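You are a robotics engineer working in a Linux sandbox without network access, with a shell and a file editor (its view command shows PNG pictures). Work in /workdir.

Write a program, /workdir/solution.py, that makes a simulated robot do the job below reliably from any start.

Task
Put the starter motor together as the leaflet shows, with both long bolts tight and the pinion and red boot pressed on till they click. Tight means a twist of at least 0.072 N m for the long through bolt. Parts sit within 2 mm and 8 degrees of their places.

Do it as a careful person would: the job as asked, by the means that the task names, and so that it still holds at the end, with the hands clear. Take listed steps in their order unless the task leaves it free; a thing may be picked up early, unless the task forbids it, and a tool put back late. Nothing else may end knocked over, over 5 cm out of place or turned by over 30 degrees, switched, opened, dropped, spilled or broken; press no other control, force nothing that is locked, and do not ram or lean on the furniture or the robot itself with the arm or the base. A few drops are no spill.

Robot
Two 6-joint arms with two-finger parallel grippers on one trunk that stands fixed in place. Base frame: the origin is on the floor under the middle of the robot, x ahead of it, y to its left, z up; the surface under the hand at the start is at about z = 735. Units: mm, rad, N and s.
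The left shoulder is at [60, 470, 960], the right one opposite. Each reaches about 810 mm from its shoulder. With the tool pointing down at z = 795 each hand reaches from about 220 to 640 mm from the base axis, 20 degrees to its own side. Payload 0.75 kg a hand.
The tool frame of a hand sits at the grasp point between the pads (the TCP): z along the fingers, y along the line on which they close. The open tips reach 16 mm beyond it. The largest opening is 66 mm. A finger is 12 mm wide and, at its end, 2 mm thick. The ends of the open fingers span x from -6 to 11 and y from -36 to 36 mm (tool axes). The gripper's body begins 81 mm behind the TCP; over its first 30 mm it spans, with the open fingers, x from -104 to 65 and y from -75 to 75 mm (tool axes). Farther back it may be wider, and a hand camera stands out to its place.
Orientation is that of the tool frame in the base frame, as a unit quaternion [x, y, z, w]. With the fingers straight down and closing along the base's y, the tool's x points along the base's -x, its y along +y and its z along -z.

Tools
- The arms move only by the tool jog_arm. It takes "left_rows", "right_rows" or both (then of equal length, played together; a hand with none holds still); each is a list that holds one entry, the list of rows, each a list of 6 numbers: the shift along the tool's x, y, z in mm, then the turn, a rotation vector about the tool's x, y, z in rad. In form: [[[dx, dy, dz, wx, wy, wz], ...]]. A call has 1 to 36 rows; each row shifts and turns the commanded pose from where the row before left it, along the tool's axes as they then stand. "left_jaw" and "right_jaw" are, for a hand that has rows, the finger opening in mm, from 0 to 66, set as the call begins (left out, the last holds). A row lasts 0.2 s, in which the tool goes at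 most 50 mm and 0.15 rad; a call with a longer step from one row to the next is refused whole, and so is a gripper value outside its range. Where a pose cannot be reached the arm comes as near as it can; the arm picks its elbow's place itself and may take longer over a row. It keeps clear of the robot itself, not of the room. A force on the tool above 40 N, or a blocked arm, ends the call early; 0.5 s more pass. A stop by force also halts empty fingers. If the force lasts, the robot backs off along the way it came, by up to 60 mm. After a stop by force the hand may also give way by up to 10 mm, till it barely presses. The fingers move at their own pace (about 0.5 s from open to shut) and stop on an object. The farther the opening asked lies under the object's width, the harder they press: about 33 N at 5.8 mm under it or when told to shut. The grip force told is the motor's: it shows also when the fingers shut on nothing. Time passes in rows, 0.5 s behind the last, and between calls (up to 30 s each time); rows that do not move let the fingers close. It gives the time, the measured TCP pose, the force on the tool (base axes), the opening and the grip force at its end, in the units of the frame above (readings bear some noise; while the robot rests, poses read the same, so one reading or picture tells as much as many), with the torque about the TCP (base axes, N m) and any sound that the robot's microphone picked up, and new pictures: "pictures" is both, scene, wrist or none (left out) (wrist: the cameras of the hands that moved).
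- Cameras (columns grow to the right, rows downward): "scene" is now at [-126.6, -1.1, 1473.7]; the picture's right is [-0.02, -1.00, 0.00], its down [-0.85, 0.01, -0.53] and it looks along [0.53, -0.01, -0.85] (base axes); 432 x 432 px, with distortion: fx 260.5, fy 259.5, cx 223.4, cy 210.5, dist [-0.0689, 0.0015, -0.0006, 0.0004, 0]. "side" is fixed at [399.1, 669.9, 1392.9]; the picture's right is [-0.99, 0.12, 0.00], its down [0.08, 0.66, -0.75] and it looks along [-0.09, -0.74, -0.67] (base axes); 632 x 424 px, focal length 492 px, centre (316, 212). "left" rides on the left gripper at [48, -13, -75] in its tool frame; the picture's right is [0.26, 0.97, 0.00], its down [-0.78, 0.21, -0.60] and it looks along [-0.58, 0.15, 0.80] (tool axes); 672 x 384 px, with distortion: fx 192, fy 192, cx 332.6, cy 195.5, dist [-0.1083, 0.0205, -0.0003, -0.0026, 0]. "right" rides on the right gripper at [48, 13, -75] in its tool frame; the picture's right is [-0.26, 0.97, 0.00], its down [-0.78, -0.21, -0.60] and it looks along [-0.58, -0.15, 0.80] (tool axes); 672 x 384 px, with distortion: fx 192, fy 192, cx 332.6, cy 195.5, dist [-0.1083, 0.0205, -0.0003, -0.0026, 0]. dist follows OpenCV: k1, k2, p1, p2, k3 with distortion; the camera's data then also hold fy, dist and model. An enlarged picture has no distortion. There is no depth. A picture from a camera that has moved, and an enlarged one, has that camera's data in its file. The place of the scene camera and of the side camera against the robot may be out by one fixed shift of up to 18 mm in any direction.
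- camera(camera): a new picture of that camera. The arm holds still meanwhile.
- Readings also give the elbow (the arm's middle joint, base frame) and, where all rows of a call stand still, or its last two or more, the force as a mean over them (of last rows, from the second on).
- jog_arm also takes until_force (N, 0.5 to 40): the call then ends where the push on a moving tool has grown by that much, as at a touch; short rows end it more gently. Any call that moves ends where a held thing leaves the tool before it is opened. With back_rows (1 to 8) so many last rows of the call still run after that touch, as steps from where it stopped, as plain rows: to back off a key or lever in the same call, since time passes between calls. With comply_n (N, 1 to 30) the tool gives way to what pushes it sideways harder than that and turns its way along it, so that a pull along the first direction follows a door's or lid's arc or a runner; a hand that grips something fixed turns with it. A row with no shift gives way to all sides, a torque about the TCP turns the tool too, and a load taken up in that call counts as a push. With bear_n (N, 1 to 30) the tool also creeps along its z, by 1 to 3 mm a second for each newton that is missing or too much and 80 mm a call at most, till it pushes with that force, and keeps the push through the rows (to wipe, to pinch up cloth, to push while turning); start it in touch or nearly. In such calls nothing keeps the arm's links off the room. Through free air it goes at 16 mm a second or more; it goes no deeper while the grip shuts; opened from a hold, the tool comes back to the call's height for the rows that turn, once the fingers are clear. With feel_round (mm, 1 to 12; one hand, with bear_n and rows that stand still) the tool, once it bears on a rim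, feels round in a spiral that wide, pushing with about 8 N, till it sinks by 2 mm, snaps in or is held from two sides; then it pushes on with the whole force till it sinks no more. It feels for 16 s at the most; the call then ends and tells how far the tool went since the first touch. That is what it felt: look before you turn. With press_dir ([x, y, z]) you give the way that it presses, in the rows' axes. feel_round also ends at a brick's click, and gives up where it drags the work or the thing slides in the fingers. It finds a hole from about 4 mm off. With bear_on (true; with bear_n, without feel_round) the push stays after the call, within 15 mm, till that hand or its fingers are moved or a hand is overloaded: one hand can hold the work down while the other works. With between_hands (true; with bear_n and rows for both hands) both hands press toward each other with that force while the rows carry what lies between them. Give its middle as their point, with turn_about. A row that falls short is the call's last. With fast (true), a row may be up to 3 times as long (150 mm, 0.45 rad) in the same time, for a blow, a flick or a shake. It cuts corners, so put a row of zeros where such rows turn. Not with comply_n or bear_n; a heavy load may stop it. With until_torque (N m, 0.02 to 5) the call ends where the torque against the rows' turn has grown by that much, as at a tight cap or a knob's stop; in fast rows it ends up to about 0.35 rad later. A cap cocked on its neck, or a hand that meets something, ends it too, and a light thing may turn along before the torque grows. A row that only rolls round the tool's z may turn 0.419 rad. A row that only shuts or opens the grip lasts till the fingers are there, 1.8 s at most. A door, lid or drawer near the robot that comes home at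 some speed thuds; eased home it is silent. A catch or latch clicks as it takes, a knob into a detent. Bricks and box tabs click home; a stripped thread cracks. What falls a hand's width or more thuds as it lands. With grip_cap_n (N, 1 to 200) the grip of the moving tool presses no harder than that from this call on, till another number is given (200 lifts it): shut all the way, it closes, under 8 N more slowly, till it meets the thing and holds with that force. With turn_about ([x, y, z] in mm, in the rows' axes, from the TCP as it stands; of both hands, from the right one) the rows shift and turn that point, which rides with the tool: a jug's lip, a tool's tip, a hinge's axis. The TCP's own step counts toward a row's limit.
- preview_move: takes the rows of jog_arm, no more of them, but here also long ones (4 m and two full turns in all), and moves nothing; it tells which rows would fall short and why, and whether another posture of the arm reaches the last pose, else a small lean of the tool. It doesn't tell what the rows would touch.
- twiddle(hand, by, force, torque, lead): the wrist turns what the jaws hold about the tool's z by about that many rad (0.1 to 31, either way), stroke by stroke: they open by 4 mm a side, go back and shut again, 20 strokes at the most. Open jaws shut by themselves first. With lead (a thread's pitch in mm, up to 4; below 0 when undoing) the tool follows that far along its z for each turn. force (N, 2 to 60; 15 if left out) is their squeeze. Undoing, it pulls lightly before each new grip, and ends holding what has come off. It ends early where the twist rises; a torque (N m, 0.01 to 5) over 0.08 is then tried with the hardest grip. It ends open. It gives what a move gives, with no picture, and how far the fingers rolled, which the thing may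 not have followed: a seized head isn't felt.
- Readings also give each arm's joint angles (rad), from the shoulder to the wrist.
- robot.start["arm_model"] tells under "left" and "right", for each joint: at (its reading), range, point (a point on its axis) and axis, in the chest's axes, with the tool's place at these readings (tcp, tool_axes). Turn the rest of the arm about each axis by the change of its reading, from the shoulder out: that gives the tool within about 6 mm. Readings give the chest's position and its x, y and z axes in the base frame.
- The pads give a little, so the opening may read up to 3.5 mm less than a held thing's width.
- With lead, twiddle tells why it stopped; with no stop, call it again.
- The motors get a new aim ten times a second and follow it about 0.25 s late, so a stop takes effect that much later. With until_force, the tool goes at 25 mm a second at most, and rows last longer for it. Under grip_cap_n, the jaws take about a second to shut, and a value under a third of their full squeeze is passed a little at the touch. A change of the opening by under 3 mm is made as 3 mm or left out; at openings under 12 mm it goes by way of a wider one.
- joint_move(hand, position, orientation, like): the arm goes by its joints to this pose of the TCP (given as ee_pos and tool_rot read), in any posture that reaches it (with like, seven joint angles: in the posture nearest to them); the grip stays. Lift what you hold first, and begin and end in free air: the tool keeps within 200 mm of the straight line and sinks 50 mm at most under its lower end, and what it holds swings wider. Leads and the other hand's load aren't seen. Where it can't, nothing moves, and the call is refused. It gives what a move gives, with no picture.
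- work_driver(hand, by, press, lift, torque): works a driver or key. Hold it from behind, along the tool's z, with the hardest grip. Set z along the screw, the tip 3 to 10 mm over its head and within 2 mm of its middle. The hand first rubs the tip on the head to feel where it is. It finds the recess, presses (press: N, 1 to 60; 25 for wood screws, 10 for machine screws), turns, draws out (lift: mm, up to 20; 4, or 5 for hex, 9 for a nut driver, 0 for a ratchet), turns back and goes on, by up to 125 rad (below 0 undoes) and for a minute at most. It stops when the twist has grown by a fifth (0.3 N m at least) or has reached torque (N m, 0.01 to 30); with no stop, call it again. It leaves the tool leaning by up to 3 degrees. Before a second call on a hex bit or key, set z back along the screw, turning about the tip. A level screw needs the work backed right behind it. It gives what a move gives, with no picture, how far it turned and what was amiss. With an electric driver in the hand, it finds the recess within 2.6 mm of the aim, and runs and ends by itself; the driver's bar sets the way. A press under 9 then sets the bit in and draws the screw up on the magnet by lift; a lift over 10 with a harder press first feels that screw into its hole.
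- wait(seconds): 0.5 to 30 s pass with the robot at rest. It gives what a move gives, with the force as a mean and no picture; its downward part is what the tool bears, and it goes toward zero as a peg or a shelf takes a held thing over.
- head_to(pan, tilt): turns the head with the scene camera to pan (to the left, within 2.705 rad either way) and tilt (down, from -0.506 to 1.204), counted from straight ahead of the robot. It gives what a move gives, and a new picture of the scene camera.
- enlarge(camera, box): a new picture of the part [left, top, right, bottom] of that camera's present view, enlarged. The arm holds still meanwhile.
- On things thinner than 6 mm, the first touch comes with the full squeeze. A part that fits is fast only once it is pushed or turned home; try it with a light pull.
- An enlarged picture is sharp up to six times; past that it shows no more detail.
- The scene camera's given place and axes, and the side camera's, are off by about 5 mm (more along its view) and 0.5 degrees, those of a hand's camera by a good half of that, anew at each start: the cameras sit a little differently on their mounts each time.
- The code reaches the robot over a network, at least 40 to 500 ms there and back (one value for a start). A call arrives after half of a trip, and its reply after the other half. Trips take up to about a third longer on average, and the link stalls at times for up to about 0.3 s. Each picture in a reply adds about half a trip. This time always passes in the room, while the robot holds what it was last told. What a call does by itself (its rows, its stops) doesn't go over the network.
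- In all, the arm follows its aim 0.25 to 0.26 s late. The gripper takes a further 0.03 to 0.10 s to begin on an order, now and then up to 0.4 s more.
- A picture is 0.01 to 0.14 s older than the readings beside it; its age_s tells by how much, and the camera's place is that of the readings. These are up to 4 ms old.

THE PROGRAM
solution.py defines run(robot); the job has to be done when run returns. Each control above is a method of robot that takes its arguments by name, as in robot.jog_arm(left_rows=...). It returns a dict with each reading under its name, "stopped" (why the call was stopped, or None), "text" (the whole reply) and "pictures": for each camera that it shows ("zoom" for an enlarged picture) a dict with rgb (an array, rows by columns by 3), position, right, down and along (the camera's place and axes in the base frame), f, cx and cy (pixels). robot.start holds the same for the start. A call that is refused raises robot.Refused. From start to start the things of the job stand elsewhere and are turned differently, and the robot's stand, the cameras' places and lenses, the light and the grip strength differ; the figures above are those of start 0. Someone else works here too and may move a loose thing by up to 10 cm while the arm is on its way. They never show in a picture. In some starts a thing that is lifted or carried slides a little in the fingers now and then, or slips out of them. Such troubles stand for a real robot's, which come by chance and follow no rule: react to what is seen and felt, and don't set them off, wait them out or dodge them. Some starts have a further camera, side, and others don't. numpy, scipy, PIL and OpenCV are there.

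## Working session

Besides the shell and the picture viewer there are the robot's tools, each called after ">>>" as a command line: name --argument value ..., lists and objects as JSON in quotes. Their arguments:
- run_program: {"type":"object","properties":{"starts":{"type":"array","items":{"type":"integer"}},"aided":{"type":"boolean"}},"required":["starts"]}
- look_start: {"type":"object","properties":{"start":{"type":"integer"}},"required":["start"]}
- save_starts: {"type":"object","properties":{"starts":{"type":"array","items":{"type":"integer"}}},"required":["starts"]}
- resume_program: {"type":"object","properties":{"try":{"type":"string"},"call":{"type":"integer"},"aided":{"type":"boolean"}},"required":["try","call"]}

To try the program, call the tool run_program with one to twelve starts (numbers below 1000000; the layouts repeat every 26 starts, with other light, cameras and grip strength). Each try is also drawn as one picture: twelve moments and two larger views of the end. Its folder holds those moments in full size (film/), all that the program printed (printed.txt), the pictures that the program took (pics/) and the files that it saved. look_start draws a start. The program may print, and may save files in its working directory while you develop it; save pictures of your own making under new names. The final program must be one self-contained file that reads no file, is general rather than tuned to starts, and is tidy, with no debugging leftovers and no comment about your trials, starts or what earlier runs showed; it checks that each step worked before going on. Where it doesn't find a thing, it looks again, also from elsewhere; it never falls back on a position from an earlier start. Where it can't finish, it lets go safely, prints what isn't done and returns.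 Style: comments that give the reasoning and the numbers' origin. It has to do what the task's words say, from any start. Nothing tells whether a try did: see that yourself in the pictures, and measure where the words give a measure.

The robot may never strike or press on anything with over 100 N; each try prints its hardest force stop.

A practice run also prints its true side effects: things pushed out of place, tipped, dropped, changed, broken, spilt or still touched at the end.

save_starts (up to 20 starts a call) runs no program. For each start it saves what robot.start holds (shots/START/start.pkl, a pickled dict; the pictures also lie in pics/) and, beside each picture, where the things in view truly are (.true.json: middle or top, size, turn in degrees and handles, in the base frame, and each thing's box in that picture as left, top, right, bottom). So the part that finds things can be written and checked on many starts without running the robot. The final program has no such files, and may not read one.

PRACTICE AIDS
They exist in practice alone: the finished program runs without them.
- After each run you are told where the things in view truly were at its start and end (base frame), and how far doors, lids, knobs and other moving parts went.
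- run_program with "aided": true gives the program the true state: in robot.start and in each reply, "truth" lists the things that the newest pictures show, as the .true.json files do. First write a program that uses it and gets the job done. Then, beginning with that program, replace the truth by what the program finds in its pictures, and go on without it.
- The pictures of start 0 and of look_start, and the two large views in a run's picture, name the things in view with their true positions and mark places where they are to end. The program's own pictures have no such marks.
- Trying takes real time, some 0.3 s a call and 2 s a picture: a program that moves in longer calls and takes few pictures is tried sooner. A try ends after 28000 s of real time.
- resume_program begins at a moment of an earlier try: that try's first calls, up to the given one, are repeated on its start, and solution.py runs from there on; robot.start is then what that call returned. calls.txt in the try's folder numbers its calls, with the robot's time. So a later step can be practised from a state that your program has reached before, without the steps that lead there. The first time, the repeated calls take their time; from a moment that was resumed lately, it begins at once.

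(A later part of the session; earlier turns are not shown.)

```bash
cd /workdir && cat src/f_parts.py src/g_room.py src/h_calibrate.py
```

```text
# ---------------------------------------------------------------------------
# The parts, measured on enlarged pictures. Each model stands on z = 0 the way
# up that it goes into the motor, whose axis is the bracket's z.
# ---------------------------------------------------------------------------

class Kind:
    """solids: the shape. paints: its colours, the most telling first. grips: (point between the
    fingertips, width, direction in which the fingers close or None for any). fold: how many
    turns about z look alike (0: any)."""

    def __init__(self, name, solids, paints, grips=(), fold=0):
        self.name, self.solids, self.paints, self.grips, self.fold = name, solids, paints, grips, fold
        self.cloud = surface(solids)
        self.height = self.cloud[:, 2].max()
        self.radius = np.hypot(self.cloud[:, 0], self.cloud[:, 1]).max()
        self.middle = Z * self.height / 2
        self.outline = self.cloud[ConvexHull(self.cloud).vertices]
        self.size = max(self.radius, self.height / 2)
        self.topples = self.height > self.radius


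def standing_poses(kind):
    return [spin(yaw * DEG) for yaw in (np.arange(0, 360 / kind.fold, 14) if kind.fold else [0])]


def rest_poses(kind):
    """The turns in which a kind can rest on a flat top."""
    poses = standing_poses(kind)
    if kind.topples:
        if kind is not HOUSING:  # which is alike at both ends
            poses += [pose(axes=rot(X * math.pi)) @ R for R in poses]
        poses += [spin(yaw * DEG) @ pose(axes=rot(Y * 90 * DEG)) @ spin(roll * DEG)
                  for yaw in range(0, 360, 18 if kind.size < 30 else 9) for roll in ((0, 90) if kind.fold == 2 else (0,))]
    return poses


def turned(outline, angle):
    return np.array(outline) @ rot(Z * angle)[:2, :2].T


def only_lines(hull, wanted):
    hull.lines, hull.creases = [line for line in hull.lines if wanted(line)], []
    return hull


# Colours against the board's wood, which takes out the light: log of red over green,
# of green over blue, and of brightness; then how far hue and brightness vary with shading.
WOOD, BENCH = (0, 0, -0.1, 0.08, 0.45), (-0.34, -0.43, -0.4, 0.08, 0.45)
PAPER, SILVER, STEEL = (-0.16, -0.27, 0.45, 0.08, 0.25), (-0.16, -0.27, 0.1, 0.06, 0.5), (-0.16, -0.27, -0.5, 0.07, 0.6)
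BLACK, BROWN, COPPER = (-0.1, -0.2, -1.3, 0.2, 0.35), (0.2, -0.08, -0.3, 0.07, 0.4), (0.45, 0.1, -0.2, 0.15, 0.5)
RED, ORANGE = (0.75, -0.22, -0.4, 0.2, 0.5), (0.6, -0.03, -0.3, 0.17, 0.5)
BRASS, DARK_BRASS = (0.03, 0.36, -0.1, 0.12, 0.4), (0.3, 0.8, -0.8, 0.25, 0.6)

EAR = 34.0  # from the motor's axis to each bolt, along the bracket's y
STUD = -40.0  # the terminal stud, along the bracket's x
BOX = 14.7  # the middle of each brush box, along the holder's y

BRACKET = Kind("end bracket", [
    Lathe([(4.4, 0, 0), (30, 0, 0), (30, 10.1), (25.1, 10.1, 0), (25.1, 16.6), (24.2, 17.4), (23.05, 17.4),
           (23.05, 6.8, 0), (13.7, 6.8, 0), (13.7, 12), (11.85, 12), (11.3, 11.3), (11.3, 7.5, 0), (4.95, 7.5),
           (4.4, 6.8)]),
    Lathe([(0, 6.8, 0), (6.95, 6.8), (6.95, 10.1), (3, 10.1, 0), (3, 21.5, 0), (2, 22.5), (0, 22.5, 0)], (STUD, 0)),
    only_lines(prism([(25, -17.9), (44.1, -30), (52, -27.9), (52, 27.9), (44.1, 30), (25, 17.9)], 0, 6.45),
               lambda line: line[:, 0].max() > 26 and line[:, 2].max() > 1),
    box(-48, -26, -8, 8, 0, 6.8, False),
    *(Lathe([(2.4, 0, 0), (6.83, 0, 0), (6.83, 10.5), (4.25, 10.5), (2.4, 8.7)], (0, y)) for y in (-EAR, EAR)),
    *(Lathe([(0, 6.8, 0), (1.97, 6.8, 0), (1.97, 17.2, 0), (1.13, 18.5), (0, 18.5, 0)], (x, 0)) for x in (-18, 18)),
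    *(circle(3.27, 6.45, (44.1, y)) for y in (-20, 20))],
    [SILVER], fold=1)

BEARING = Kind("bearing", [
    Lathe([(3.97, 0, 0), (10.91, 0), (10.91, 5.95), (10.41, 6.95), (9.27, 6.95), (6.04, 6.95), (4.66, 6.95), (3.97, 6.2)])],
    [RED, SILVER], [((0, 0, 4.1), 22, None)])

HOLDER = Kind("brush holder", [
    Lathe([(11.43, 0), (22.32, 0), (22.32, 2.17), (11.43, 2.17)]),
    *(circle(2.37, 2.17, (x, 0)) for x in (-18, 18)),
    # Each box has a back, a sill, two sides and two lips.
    *(box(-6.37, 6.37, s * y0, s * y1, z0, z1) for s in (-1, 1)
      for y0, y1, z0, z1 in ((20.07, 21.21, 2.17, 9.06), (9.58, 12.09, 2, 2.22))),
    *(box(k * x0, k * 7.6, s * y0, s * y1, 2.17, 9.06) for s in (-1, 1) for k in (-1, 1)
      for x0, y0, y1 in ((6.37, 9.3, 20.53), (5.23, 8.53, 9.3)))],
    [DARK_BRASS, BROWN],
    [((0, 0, 5.5), 42.4, 90 * DEG), ((0, BOX, 5.5), 15.2, 0), ((0, -BOX, 5.5), 15.2, 0)], fold=2)

BRUSH = Kind("brush", [
    Hull([(x * (5.97 - chamfer), y * (4.87 - chamfer), z) for x in (-1, 1) for y in (-1, 1)
          for chamfer, z in ((0.7, 0), (0, 0.67), (0, 11.3))]),
    Lathe([(0, 11.3, 0), (1.64, 11.3, 0), (1.64, 11.99), (0, 11.99, 0)])],
    [BLACK, STEEL], [((0, 0, 7.8), 12, 0), ((0, 0, 7.8), 9.8, 90 * DEG)], fold=2)

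ARMATURE = Kind("armature", [
    Lathe([(0, 0, 0), (3, 0, 0), (3.82, 0.85), (3.82, 13.5, 0), (8.15, 14.9), (8.15, 25, 0), (15.1, 27.4, 0),
           (15.1, 30, 0), (17.37, 30), (17.37, 54.5), (15.1, 54.5, 0), (15.1, 57.9), (6, 60.7), (6, 64.2),
           (3.82, 64.2, 0), (3.82, 87.5), (3.05, 87.5, 0), (3.05, 98.6, 0), (2, 99.8), (0, 99.8, 0)])],
    [COPPER, STEEL], [((0, 0, 41), 35, None)])

RING = Kind("seal ring", [
    Lathe([(26.3, 0, 0), (27.9, 0, 0), (28.59, 0.8), (28.59, 2.1), (27.9, 2.9, 0), (26.3, 2.9, 0), (25.6, 2.1),
           (25.6, 0.8)])],
    [ORANGE], [((0, 0, -0.3), 57.2, None)])

HOUSING = Kind("housing", [
    Lathe([(25.56, 0, 0), (27.15, 0), (27.15, 56), (25.56, 56), (25.56, 42.4, 0), (20.12, 42.4), (18.77, 40.9, 0),
           (18.77, 15.1, 0), (20.12, 13.6, 0), (25.56, 13.6, 0)])],
    [BLACK], [((0, 0, 40), 54.3, None)])

SHIM = Kind("shim", [Lathe([(4.36, 0, 0), (8.99, 0, 0), (8.99, 1.6), (4.36, 1.6)])],
            [BRASS], [((0, 0, -0.8), 18, None)])

COVER = Kind("nose cover", [
    Lathe([(4.22, 0, 0), (24.1, 0, 0), (24.1, 4.72, 0), (28.44, 4.72), (28.44, 9.25), (12.26, 9.25, 0), (12.26, 21.4),
           (11.66, 22.1), (4.92, 22.1), (4.22, 21.4)]),
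    *(Lathe([(2.61, 4.22, 0), (6.91, 4.22), (6.91, 9.9), (3.07, 9.9), (2.61, 9.45)], (0, y)) for y in (-34.15, 34.15))],
    [SILVER], [((0, 0, 12.5), 24.5, None)], fold=2)

BOLT = Kind("through bolt", [
    Lathe([(0, 0, 0), (1.9, 0, 0), (2.54, 0.6), (2.54, 69.8, 0), (4.47, 69.8), (4.47, 72.84), (3.63, 74), (2.86, 74),
           (0, 71, 0)])],
    [SILVER], [((0, 0, 69), 8.9, None)])

PINION = Kind("pinion", [
    Lathe([(3.24, 0, 0), (8.83, 0, 0), (8.83, 10.17, 0), (5.77, 10.17), (5.77, 13.22), (3.94, 13.22), (3.24, 12.6)]),
    *(only_lines(prism(turned([(8.62, -1.99), (10.92, -1.29), (10.92, 1.29), (8.62, 1.99)], k * 40 * DEG), 0, 10.17),
                 lambda line: np.hypot(line[:, 0], line[:, 1]).max() > 10) for k in range(9))],
    [STEEL], [((0, 0, 4), 21.5, None)], fold=9)

BOOT = Kind("boot", [
    Lathe([(0, 12, 0), (3.36, 12, 0), (3.36, 0.97), (4.51, 0), (7.48, 0), (7.48, 12.72), (6.65, 15, 0), (5.2, 16.8, 0),
           (3.26, 18), (0, 18, 0)])],
    [RED], [((0, 0, 7), 15, None)])

# The parts board, with its top at z = 0: the bolts' block, the armature's stand and the ring's rails.
BOARD_SIZE = 145, 300  # half its depth and width
BOARD = box(-BOARD_SIZE[0], BOARD_SIZE[0], -BOARD_SIZE[1], BOARD_SIZE[1], -10, 0)
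FIXTURES = [box(89, 111, -266, -194, 0, 50), box(86, 118, 104, 136, 0, 16),
            box(-58, -2, 239, 243, 0, 8), box(-58, -2, 267, 271, 0, 8)]
BOARD_THICKNESS = 10.0
# Where the board's rails and holes can hold a part's foot.
RESTS = {BEARING: [(-30, 100, 8)], HOLDER: [(-30, 175, 8)], RING: [(-30, 255, 8)], SHIM: [(-30, -95, 8)],
         ARMATURE: [(102, 120, 4)], BOLT: [(100, -205, 0), (100, -255, 0)]}
# The leaflet is an A3 sheet that leans back by 25 degrees; the middle of its foot is the origin.
LEAFLET = Hull([(x, y, z) for x, z in ((-1, 0), (193, 0), (115, 270)) for y in (-215, 215)], False)


# ---------------------------------------------------------------------------
# What lies where, and ways for a hand that keep clear of it
# ---------------------------------------------------------------------------

BENCH_Z = 735.0  # the height given for the work surface; the arms are calibrated to it
BOARD_Z = BENCH_Z + BOARD_THICKNESS
PLATFORM = box(-400, 205, -700, 700, 700, 812, False)  # the robot's own base plate
FAR = 30.0  # clearances beyond this are not told apart


class Part:
    def __init__(self, kind):
        self.kind = kind
        self.T = None  # its pose, as last seen
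        self.in_motor = None  # its pose in the bracket's frame, once it is fitted

    @property
    def body(self):
        return self.kind.solids, self.T

    @property
    def centre(self):
        return apply(self.T, self.kind.middle)


class Room:
    def __init__(self):
        self.parts = []
        self.board = None
        self.walls = [PLATFORM]
        self.fixture_cloud = surface(FIXTURES, 3.5)
        self.clutter = np.zeros((0, 3))

    def cloud(self, without=()):
        """Points on everything that stands on the bench."""
        clouds = [apply(p.T, p.kind.cloud) for p in self.parts if p.T is not None and p not in without]
        if self.board is not None:
            clouds.append(apply(self.board, self.fixture_cloud))
        return np.vstack([self.clutter] + clouds)

    def bodies(self, without=(), near=None):
        """What can hide something near this point."""
        return [(FIXTURES, self.board)] + [p.body for p in self.parts if p.T is not None and p not in without
                                           and np.linalg.norm((p.centre - near)[:2]) < 90]

    def floor(self, points):
        """The height of board or bench under each point."""
        local = apply(inv(self.board), points) * [1, 1, 0] - Z
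        return np.where(BOARD.distance(local.reshape(-1, 3)) < 0, BOARD_Z, BENCH_Z)

    def on_rest(self, kind, T):
        foot = apply(inv(self.board), T[:3, 3])
        return T[2, 2] > 0.95 and any(np.abs(foot - rest).max() < 7 and abs(foot[2] - rest[2]) < 3.5
                                      for rest in RESTS.get(kind, ()))

    def lay(self, kind, R, view, pixel):
        """The pose, turned as R, of a thing that rests with its middle on this line of sight."""
        T = pose(view.at_height(pixel, BOARD_Z + kind.size / 2)[0]) @ R @ pose(-kind.middle)
        for _ in range(3):
            points = apply(T, kind.outline)
            middle = apply(T, kind.middle)
            T = pose(view.at_height(pixel, middle[2] - (points[:, 2] - self.floor(points)).min())[0] - middle) @ T
        return T

    def lies(self, kind, view, pixel):
        """All the ways in which a kind can rest on this line of sight."""
        turns = rest_poses(kind)
        x, y, _ = apply(inv(self.board), view.at_height(pixel, BOARD_Z + kind.size / 2)[0])
        # On the board's edge it may have tipped outward, onto the bench.
        for beyond, outward in ((abs(x) - BOARD_SIZE[0], X * np.sign(x)), (abs(y) - BOARD_SIZE[1], Y * np.sign(y))):
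            if abs(beyond) < kind.radius + 8:
                hinge = np.cross(Z, self.board[:3, :3] @ outward)
                turns += [pose(axes=rot(hinge * tilt * DEG)) @ R for tilt in (18, 38) for R in standing_poses(kind)]
        return [self.lay(kind, R, view, pixel) for R in turns]

    def headroom(self, points):
        """The least distance of the points from bench, board and walls."""
        least = min(points[:, 2].min() - BENCH_Z, *(wall.distance(points).min() for wall in self.walls))
        if self.board is not None:
            least = min(least, BOARD.distance(apply(inv(self.board), points)).min())
        return least

    def clearance(self, T, hulls, cloud):
        """The least distance of these solids, carried by the tool at T, from the room and the cloud."""
        least = min(FAR, self.headroom(apply(T, np.vstack([hull.corners for hull in hulls]))))
        local = apply(inv(T), cloud[np.abs(cloud[:, :2] - T[:2, 3]).max(1) < 220])
        for hull in hulls:
            close = local[local[:, 2] < hull.corners[:, 2].max() + least]
            close = close[((close > hull.corners.min(0) - least) & (close < hull.corners.max(0) + least)).all(1)]
            if len(close):
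                least = min(least, hull.distance(close).min())
        return least

    def travel(self, arm, T, load=(), without=(), margin=12.0, **options):
        """Go to T by the lowest way that keeps the margin: up, across and down."""
        arm.find_aim()
        hulls, cloud, start = fingers(arm.width) + PALM + list(load), self.cloud(without), arm.tool
        ends = [self.clearance(P, hulls, cloud) for P in (start, T)]

        def clear(angles, least):
            return all(self.clearance(arm.true_pose(q), hulls, cloud) >= least for q in angles)

        for rise in (0, 15, 30, 50, 75, 100, 130, 170, 220):
            level = min(start[2, 3], T[2, 3]) + rise
            high = [arm.within_reach(up(level - P[2, 3]) @ P) if level > P[2, 3] + 1 else P for P in (start, T)]
            rising = [] if high[0] is start else arm.line(high[0], pace=22)
            across = arm.sweep(rising[-1] if rising else arm.q, arm.solve(high[1]))
            between = [(a + b) / 2 for a, b in zip(across, across[1:])]
            if clear(across + between, min(margin, *(end + rise / 2 - 1 for end in ends))):
                sinking = [] if high[1] is T else arm.line(T, across[-1], pace=22)
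                if clear(rising, min(ends[0], margin) - 2) and clear(sinking, min(ends[1], margin) - 2):
                    return arm.follow(rising + across + sinking, **options)
        raise Trouble(f"no clear way for the {arm.side} arm")

    def viewpoints(self, arm, point, distance, yaws, tilts, roll=0.0, margin=20.0, without=()):
        """Tool poses that point the fingers at a place from this far off, the easiest first."""
        away = point - arm.shoulder
        poses = np.array([pose(point, hand_axes(math.atan2(away[1], away[0]) + yaw * DEG, tilt * DEG, roll * DEG))
                          @ pose((-12, 0, -TIP - distance)) for yaw in yaws for tilt in tilts])
        cost = arm.strain(poses) + [(yaw - yaws[0]) ** 2 / 900 + (tilt - tilts[0]) ** 2 / 100
                                    for yaw in yaws for tilt in tilts]
        cloud = self.cloud(without)
        for i in np.argsort(cost):
            if np.isfinite(cost[i]) and self.clearance(poses[i], fingers(66) + PALM, cloud) >= margin:
                yield cost[i], poses[i]

    def park(self, arm):
        """Off to its own side, out of the other arm's way and the head camera's sight."""
        place = arm.points[SHOULDER] + [260, 40 * np.sign(arm.shoulder[1]), 0]
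        if np.linalg.norm(arm.tool[:3, 3] - place) > 40:
            self.travel(arm, pose(place, hand_axes(-0.3 * np.sign(arm.shoulder[1]), 0)), margin=25, jaw=66)


# ---------------------------------------------------------------------------
# Calibration: each hand's camera on its own fingertips, each arm on the bracket
# ---------------------------------------------------------------------------

def calibrate_mount(arm):
    """Find where the camera sits on the hand. The fingertips are one rigid model per opening,
    so each picture is fitted as if the camera had been moved to put its finger at opening 0."""
    pictures = []
    for opening in (66, 24):
        arm.set_jaw(opening)
        for side in (-1, 1):
            frame = zoom_frame(View(arm.lens, arm.mount), ball([4, side * (arm.width / 2 + 2), 6], 15))
            picture = arm.robot.enlarge(camera=arm.side, box=frame)["pictures"]["zoom"]
            pictures.append((picture, side, arm.width))
    arm.set_jaw(66)
    return fit_mount(arm, pictures)


def fit_mount(arm, pictures):
    best = None
    for depth in (-5, 0, 5):
        # Each fingertip's apparent place gives a line on which the camera lies.
        A, b, shares = np.eye(3) / 5 ** 2, arm.told_mount[:3, 3] / 5 ** 2, []
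        for picture, side, opening in pictures:
            view, tip = View(picture, arm.told_mount), [fingers(opening)[0 if side < 0 else 3]]
            T = pose(unit(np.array([TIP_MIDDLE, 0, TIP]) - view.eye) * depth)
            T, _ = slide_to_edges(tip, T, view, 7)
            T, share, _, cover = fit_edges(tip, T, [view], [3, 3, 3, 1e-4, 1e-4, 1e-4], start=5.5)
            weight = np.linalg.inv(cover[:3, :3] + 0.1 ** 2 * np.eye(3)) * (share > 0.3)
            A, b = A + weight, b + weight @ (view.eye - T[:3, 3])
            shares.append(share)
        if best is None or np.mean(shares) > best[0]:
            best = np.mean(shares), np.linalg.solve(A, b)
    arm.mount = pose(best[1], arm.told_mount[:3, :3])
    return best[0]


def fit_errors(arm, sights, target):
    """The arm's errors that best explain where its camera saw the target from each posture."""
    def misfit(x):
        errors = x * ERROR_SPREAD
        # The model leaves about 0.3 mm and 3 mrad unexplained.
        return np.r_[np.ravel([gap(target, arm.true_pose(q, errors) @ arm.mount @ seen) / np.repeat([0.3, 0.003], 3)
                               for q, seen in sights]), x]

    result = least_squares(misfit, arm.errors / ERROR_SPREAD, loss="soft_l1", f_scale=2.0, max_nfev=12)
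    arm.errors = result.x * ERROR_SPREAD
    return np.abs(result.fun[:-len(ERROR_SPREAD)]).max()


# Yaw, tilt and roll of the hand (degrees): wide apart, so that they tell the joints' errors apart.
CALIBRATION_VIEWS = [(0, 15, 0), (0, 35, 0), (-50, 20, -15), (-60, 0, 15), (60, 0, -15), (50, 25, 15), (0, 0, 0)]


def calibrate(arm, room, bracket):
    """Before this the hand may be 30 mm off, so the first looks are from well above."""
    sights = []
    for yaw, tilt, roll in CALIBRATION_VIEWS:
        rough = len(sights) < 2
        spots = (spot for distance in ((130, 160) if rough else (70, 100, 130)) for spot in room.viewpoints(
            arm, bracket.centre, distance, [yaw, yaw / 2], range(tilt, 55, 5), roll, FAR if rough else 20))
        _, spot = next(spots, (None, None))
        if spot is None:
            continue
        room.travel(arm, spot, margin=FAR if rough else 20)
        if arm.mount is arm.told_mount:
            calibrate_mount(arm)
        doubt = 45 if not sights else 12
        view = arm.look(ball(bracket.centre, 48 + doubt / 2))
        others = [view.hand] + room.bodies([bracket], bracket.centre)
        T, share, *_ = match(BRACKET.solids, [bracket.T @ spin(a * DEG) for a in ((-8, -4, 0, 4, 8) if rough else (0,))],
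                         view, doubt, [20, 20, 20, 0.1, 0.1, 0.1], others)
        if share > 0.35:
            sights.append((view.q, inv(view.T) @ T))
            fit_errors(arm, sights, bracket.T)
    if len(sights) < 4:
        raise Trouble(f"the {arm.side} hand does not see the bracket")
    return sights
```

```bash
cd /workdir && cat src/i_find.py src/j_plan.py
```

```text
# ---------------------------------------------------------------------------
# Finding things: colour proposes places, the models' edges decide
# ---------------------------------------------------------------------------

# The stretch of bench that the arms can work on (x, y), and the pixels per mm of its map.
MAP_NEAR, MAP_FAR, MAP_SIDE, MAP_SCALE = 200.0, 720.0, 500.0, 1.5


def overview(robot, camera, whole):
    """Enlargements of all that a camera shows of the bench, joined into one view that looks
    straight down from the camera's place. whole: the camera's full view, with its true pose."""
    grid = np.stack(np.meshgrid(np.arange(MAP_NEAR + 30, MAP_FAR, 10), np.arange(-450, 451, 10), BOARD_Z), -1)
    grid = grid[whole.shows(grid, 2) & (np.linalg.norm(grid - whole.eye, axis=-1) < 2 * (whole.eye[2] - BOARD_Z))]
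    pixels, field = whole.project(grid), np.array([whole.width, whole.height])
    size = np.ceil(field / np.clip(MAP_SCALE / whole.scale(grid.mean(0)), 1, 6))
    low, high = pixels.min(0), np.maximum(pixels.max(0) - size, pixels.min(0))
    steps = [np.linspace(a, b, math.ceil((b - a) / (0.92 * s)) + 1) for a, b, s in zip(low, high, size)]
    tiles = []
    for corner in itertools.product(*steps):
        corner = np.minimum(corner, field - size).round()
        if ((pixels > corner) & (pixels < corner + size)).all(1).any():
            frame = [int(v) for v in (*corner, *(corner + size))]
            tiles.append(View(robot.enlarge(camera=camera, box=frame)["pictures"]["zoom"], whole.T))
    return join(tiles)


def join(tiles):
    eye = tiles[0].eye
    size = round(2 * MAP_SIDE * MAP_SCALE), round((MAP_FAR - MAP_NEAR) * MAP_SCALE)
    view = View({"rgb": np.zeros((size[1], size[0], 3), np.uint8), "f": MAP_SCALE * (eye[2] - BOARD_Z),
                 "cx": (MAP_SIDE - eye[1]) * MAP_SCALE, "cy": (MAP_FAR - eye[0]) * MAP_SCALE}, pose(eye, np.c_[-Y, -X, -Z]))
    total, weights = np.zeros(view.rgb.shape, np.float32), np.zeros(view.rgb.shape[:2], np.float32)
    for tile in tiles:
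        H = tile.matrix @ tile.T[:3, :3].T @ view.T[:3, :3] @ np.linalg.inv(view.matrix)
        # Each tile fades toward its border, so that its own exposure leaves no edge.
        fade = np.outer(*(np.minimum(np.arange(n), np.arange(n)[::-1]) for n in tile.rgb.shape[:2])).astype(np.float32)
        rgb, fade = (cv2.warpPerspective(image, H, size, flags=cv2.INTER_LINEAR | cv2.WARP_INVERSE_MAP)
                     for image in (tile.rgb, fade))
        total, weights = total + rgb * fade[..., None], weights + fade
    view.rgb, view.covered = (total / (weights[..., None] + 1e-6)).astype(np.uint8), weights > 0
    return view


class Survey:
    """A joined view, read in colour."""

    def __init__(self, view):
        self.view = view
        log = np.log(cv2.GaussianBlur(view.rgb.astype(np.float32), (0, 0), 0.8) + 8)
        self.tints = np.dstack([log[..., 0] - log[..., 1], log[..., 1] - log[..., 2], log.mean(2)])
        # The board is the one large thing of a warm, pale colour; it sets the white balance.
        warm = (np.abs(self.tints[..., 0] - 0.17) < 0.15) & (np.abs(self.tints[..., 1] - 0.28) < 0.17) & view.covered
        self.tints -= np.median(self.tints[largest_patch(warm, 12)], axis=0)
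        self.wood = largest_patch(self.likeness([WOOD]) > 0.3, 12)
        white = self.likeness([PAPER]) > 0.2
        self.paper = white & largest_patch(grown(white, 3), 10) & ~grown(self.wood, 3)
        self.strange = (self.likeness([WOOD, BENCH]) < 0.02) & view.covered & ~self.paper
        self.taken = ~view.covered

    def likeness(self, paints):
        return np.max([np.exp(-0.5 * (((self.tints - np.float32(p[:3])) / np.float32([p[3], p[3], p[4]])) ** 2).sum(2))
                       for p in paints], axis=0)

    def places(self, mask, z):
        """Where the lines of sight through these pixels reach the height z."""
        return self.view.at_height(np.argwhere(mask)[:, ::-1], z)

    def take(self, body, margin):
        self.taken |= grown(self.view.mask(body), margin * MAP_SCALE)

    def board(self, known=None):
        """The board's pose, from its outline and its fixtures."""
        T = known
        if T is None:
            corners = cv2.boxPoints(cv2.minAreaRect(self.places(self.wood, BOARD_Z)[:, :2].astype(np.float32)))
            # The robot's base may hide the near side: go by the far one.
            left, right = sorted(sorted(corners, key=lambda c: c[0])[2:], key=lambda c: -c[1])
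            T = pose([*(left + right) / 2, BOARD_Z]) @ spin(math.atan2(*((right - left) * [1, -1]))) @ pose(-145 * X)
        solids = [BOARD] + FIXTURES
        T, _ = slide_to_edges(solids, T, self.view, 15)
        return fit_edges(solids, T, [self.view], [20, 20, 15, 0.004, 0.004, 0.05], [([PLATFORM], np.eye(4))], 12)

    def leaflet(self):
        """The pose of the leaflet's foot: the straight line at which white begins most sharply."""
        points = self.places(self.paper, BENCH_Z)[::3]
        best = 0.25 * 420 * 4 * MAP_SCALE ** 2 / 3, None  # at least a quarter of its width has to show
        for yaw in np.arange(-40, 40, 0.5) * DEG if len(points) else ():
            depth, across, _ = (points @ rot(Z * yaw)).T
            step = np.convolve(np.bincount(depth.clip(0).astype(int)), [1] * 4 + [-1] * 4)[3:]
            if step.max() > best[0]:
                foot = across[np.abs(depth - step.argmax()) < 12]
                best = step.max(), spin(yaw) @ pose([step.argmax(), np.percentile(foot, [2, 98]).mean(), BENCH_Z])
        return best[1]

    def peaks(self, kind, room):
        """The pixels round which there is the most of this kind's first colour, on nothing too bulky to be it."""
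        bulky = opened(self.strange & ~self.taken, (1.2 * kind.radius + 4) * MAP_SCALE)
        likeness = self.likeness(kind.paints[:1]) * ~self.taken * ~grown(bulky, 3)
        likeness = cv2.resize(likeness, None, fx=1 / 3, fy=1 / 3, interpolation=cv2.INTER_AREA)
        sigma = 0.75 * kind.radius * MAP_SCALE / 3
        blobs = cv2.GaussianBlur(likeness, (0, 0), sigma) - cv2.GaussianBlur(likeness, (0, 0), 2 * sigma)
        found = np.argwhere((blobs == cv2.dilate(blobs, np.ones((7, 7)))) & (blobs > 0.01))
        pixels = found[np.argsort(-blobs[tuple(found.T)]), ::-1] * 3 + 1
        # The leaflet shows the same parts.
        points = self.view.at_height(pixels, BOARD_Z + 0.6 * kind.height)
        return pixels[np.min([wall.distance(points) for wall in room.walls], axis=0) > 0][:8]

    def candidates(self, kind, room):
        """Poses at which this kind may lie, with their scores, the best first."""
        view, fixtures, spread = self.view, [(FIXTURES, room.board)], [8, 8, 0.5, 0.1, 0.1, 0.2]
        likeness, found = self.likeness(kind.paints) * ~self.taken, []

        def rate(T, share, favour):
            inside = view.mask((kind.solids, T), fixtures)
            if (inside & ~self.taken).sum() > 0.3 * inside.sum():
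                rim = grown(inside, 6) & ~grown(inside, 3)
                plain = 1 - 0.7 * (self.strange & ~self.taken)[rim].mean()
                found.append((favour * (share - CHANCE) * plain * math.sqrt(likeness[inside].mean()), share, T))

        # One view can't tell a thing on its rest from one lying flat behind it: the rest goes first.
        for foot in RESTS.get(kind, ()):
            guesses = [room.board @ pose(foot) @ R for R in standing_poses(kind)]
            rate(*match(kind.solids, guesses, view, 4, spread, fixtures, 1, 4)[:2], 1.3)
        for pixel in self.peaks(kind, room):
            fit = match(kind.solids, room.lies(kind, view, pixel), view, 4 + 0.3 * kind.size, spread, fixtures, 3, 5.5)
            rate(room.lay(kind, pose(axes=fit.T[:3, :3]), view, view.project(apply(fit.T, kind.middle))), fit.share, 1)
        return sorted(found, key=lambda f: -f[0])

    def clutter(self):
        """Points that stand for whatever else lies about. One view gives no height, so each
        thing is taken to be as high as it is wide, anywhere along the line of sight."""
        strange = self.strange & ~self.taken
        depth = cv2.distanceTransform(strange.astype(np.uint8), cv2.DIST_L2, 3) / MAP_SCALE
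        height = 1.7 * cv2.dilate(np.minimum(depth, 25), np.ones((31, 31))) * grown(depth > 4, 4 * MAP_SCALE)
        sparse = np.zeros_like(strange)
        sparse[::8, ::8] = True
        return np.vstack([self.places(sparse & (height > h), BOARD_Z + h) for h in range(0, 45, 6)])


def recognise(kind, T, view, room, others, doubt):
    """How a part lies, from a close view of it: each way that it can rest is tried on a
    reduced picture, and the best few on the sharp one."""
    middle = apply(T, kind.middle)
    coarse = view.reduced(min(1, 20 / (kind.radius * view.scale(middle))))
    if room.on_rest(kind, T):
        guesses, spread = [T @ R for R in standing_poses(kind)], [8, 8, 2, 0.02, 0.02, 0.3]
    else:
        guesses, spread = [T] + room.lies(kind, view, view.project(middle)), [8, 8, 6, 0.1, 0.1, 0.3]
    slid = sorted((slide_to_edges(kind.solids, G, coarse, doubt, others) for G in guesses), key=lambda s: -s[1])
    fits = sorted((fit_edges(kind.solids, G, [coarse], spread, others, 4) for G, _ in slid[:10]), key=lambda f: -f.evidence)
    best = max((fit_edges(kind.solids, fit.T, [view], spread, others, 5.5) for fit in fits[:5]), key=lambda f: f.evidence)
    # One view tells a tilt poorly: a part that fits about as well lying level does lie level.
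    level = fit_edges(kind.solids, levelled(kind, best.T), [view], [3, 3, 3, 0.006, 0.006, 0.1], others, 4)
    return level if level.evidence > 0.9 * best.evidence else best


def levelled(kind, T):
    """T, turned about the part's middle so that its axis is upright or level, whichever is nearer."""
    axes = T[:3, :3]
    if abs(axes[2, 2]) > 0.7 or kind.fold == 2:
        highest = axes[:, np.abs(axes[2]).argmax()]
        turn = align(highest, Z * np.sign(highest[2]))
    else:
        turn = align(axes[:, 2], unit(axes[:, 2] * [1, 1, 0]))
    return pose(apply(T, kind.middle), turn @ axes) @ pose(-kind.middle)


def grown(mask, pixels):
    return cv2.distanceTransform((~mask).astype(np.uint8), cv2.DIST_L2, 5) <= pixels


def opened(mask, pixels):
    """The mask without all that is thinner than twice this."""
    return grown(~grown(~mask, pixels), pixels)


def largest_patch(mask, pixels):
    count, labels, stats, _ = cv2.connectedComponentsWithStats(opened(mask, pixels).astype(np.uint8))
    return labels == 1 + stats[1:, cv2.CC_STAT_AREA].argmax() if count > 1 else np.zeros_like(mask)


# ---------------------------------------------------------------------------
# Choosing a grasp that suits both where a part lies and where it has to go
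# ---------------------------------------------------------------------------

class Grasp(NamedTuple):
    T: np.ndarray  # the tool in the part's frame
    point: np.ndarray  # between the fingertips, in the part's frame
    width: float
    lean: float  # of the fingers from the part's axis, in degrees

    @property
    def opening(self):
        """Leaves each finger 5 mm of room."""
        return min(self.width + 10, 66)


class Plan(NamedTuple):
    cost: float
    arm: Arm
    grasp: Grasp
    target: np.ndarray  # the part's pose where it is put down


@functools.lru_cache(maxsize=None)
def grasps(kind):
    """The fingers lean only about the line on which they close, so that their faces stay flat on the part."""
    found = []
    for point, width, direction in kind.grips:
        turns = np.arange(0, 360, 15) * DEG if direction is None else direction + np.array([0, math.pi])
        for lean in (0, 6, 12, 18, 24, 30, 36, 42, 45, 48, 51, 54, 57, 66, 78, 90, 102, 114, 129, 135):
            for side, turn in itertools.product((-1, 1) if lean else (1,), turns):
                axes = rot(Z * (turn - 90 * DEG)) @ hand_axes(0, side * lean * DEG)
                # A leaning fingertip has one corner low: it goes that much higher, and a little past the middle.
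                tip = point + Z * math.sin(2 * min(lean, 90) * DEG) + axes[:, 2] * [1, 1, 0] * min(3.0, 0.12 * width)
                T = pose(tip, axes) @ pose((-TIP_MIDDLE, 0, -TIP))
                if min(hull.distance(apply(inv(T), kind.cloud)).min() for hull in PALM) > 5:
                    found.append(Grasp(T, np.array(point, float), width, lean))
    return found


def look_alikes(kind, T):
    """The poses that count as T."""
    count = kind.fold if kind.fold in (1, 2) else 24
    return [T @ spin(2 * math.pi * k / count) for k in range(count)]


def approach(T):
    """The way nearest to straight up on which a part stays between the fingers of a tool at T."""
    return unit(Z - T[:3, 1] * T[2, 1])


def leeway(room, T, opening, cloud):
    """The room that the hand has on its way down to T, beyond the least it needs: the
    fingertips are placed to about 1 mm, and the palm swings a good deal more."""
    least = FAR
    for height in (0, 14, 35):
        P = pose(approach(T) * height) @ T
        least = min(least, room.clearance(P, fingers(opening), cloud) - 0.8, room.clearance(P, PALM, cloud) - 5)
        if least < 0:
            break
    return least


def plan_move(room, arms, part, source, targets, rise=0.0, most_lean=180):
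    """The easiest way to take a part from source to one of the targets, coming down from `rise`
    above it; None if no one grasp will do."""
    choices = [g for g in grasps(part.kind) if g.lean <= most_lean]
    in_part, cloud = np.array([g.T for g in choices]), room.cloud([part])
    picks, places = source @ in_part, np.array(targets)[:, None] @ in_part
    # The more a hand leans, the less of the part its fingers cover.
    leaning = sum((np.arccos(np.clip(-T[..., 2, 2], -1, 1)) / (28 * DEG)) ** 2 for T in (picks, places))
    costs = np.array([arm.strain(picks) + arm.strain(up(30) @ picks) + 1.5 * arm.strain(places)
                      + 0.5 * arm.strain(up(rise) @ places) + leaning for arm in arms])
    clouds = [cloud[np.linalg.norm((cloud - T[:3, 3])[:, :2], axis=1) < 230] for T in (source, targets[0])]
    known, best = {}, None

    def room_at(T, opening, cloud):
        key = (T.round(1) + 0).tobytes(), opening
        if key not in known:
            known[key] = leeway(room, T, opening, cloud)
        return known[key]

    for index in np.argsort(costs, axis=None):
        a, t, g = np.unravel_index(index, costs.shape)
        cost, grasp = costs[a, t, g], choices[g]
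        if not np.isfinite(cost) or (best and cost > best.cost):
            break
        least = room_at(picks[g], grasp.opening, clouds[0])
        if least >= 0:
            spare = least, room_at(places[t, g], min(grasp.width + RELEASE, 66), clouds[1])
            cost += sum(max(0, 3 - s) / 2 for s in spare)
            if spare[1] >= 0 and (best is None or cost < best.cost):
                best = Plan(cost, arms[a], grasp, targets[t])
    return best


RELEASE = 5.0  # by how much the fingers open to let go


def free_spots(room, part, near):
    """Places on the board with nothing within 60 mm, the nearest first."""
    grid = apply(room.board, [(x, y, 0) for x in range(-100, 121, 20) for y in range(-260, 261, 20)])
    cloud = room.cloud([part])[::7, :2]
    space = np.array([np.linalg.norm(cloud - p[:2], axis=1).min() for p in grid]) - part.kind.radius
    cost = np.linalg.norm(grid - near, axis=1) / 100 + np.maximum(60 - space, 0) / 8
    return grid[np.argsort(cost)]


def plan_detour(room, arms, part, targets, rise, most_lean):
    """Where no one grasp will do: a first move to a free spot, from which a second one will."""
    kind, best = part.kind, None
    upside_down = part.T[2, 2] < -0.5
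    ways = [[R @ spin(k * 90 * DEG) for k in range(4)] for R in rest_poses(kind)[::3] if abs(R[2, 2]) < 0.5]
    # A long thing is not stood on its end; one that is upside down is first laid on its side.
    if not upside_down and kind.height < 2.2 * kind.radius:
        ways += [look_alikes(kind, R) for R in standing_poses(kind)[::2]]
    spots = []
    for spot in free_spots(room, part, (part.centre + targets[0][:3, 3]) / 2):
        if all(np.linalg.norm(spot - other) > 70 for other in spots):
            spots.append(spot)
            for turns in ways:
                poses = [pose(spot - Z * apply(R, kind.outline - kind.middle)[:, 2].min()) @ R @ pose(-kind.middle) for R in turns]
                first = plan_move(room, arms, part, part.T, poses)
                second = first and plan_move(room, arms, part, first.target, targets, rise, most_lean)
                if first and (second or upside_down):
                    cost = first.cost + (second.cost if second else 100)
                    best = min(best or first._replace(cost=np.inf), first._replace(cost=cost), key=lambda plan: plan.cost)
            if (best and len(spots) > 1) or len(spots) == 5:
                break
    return best
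```

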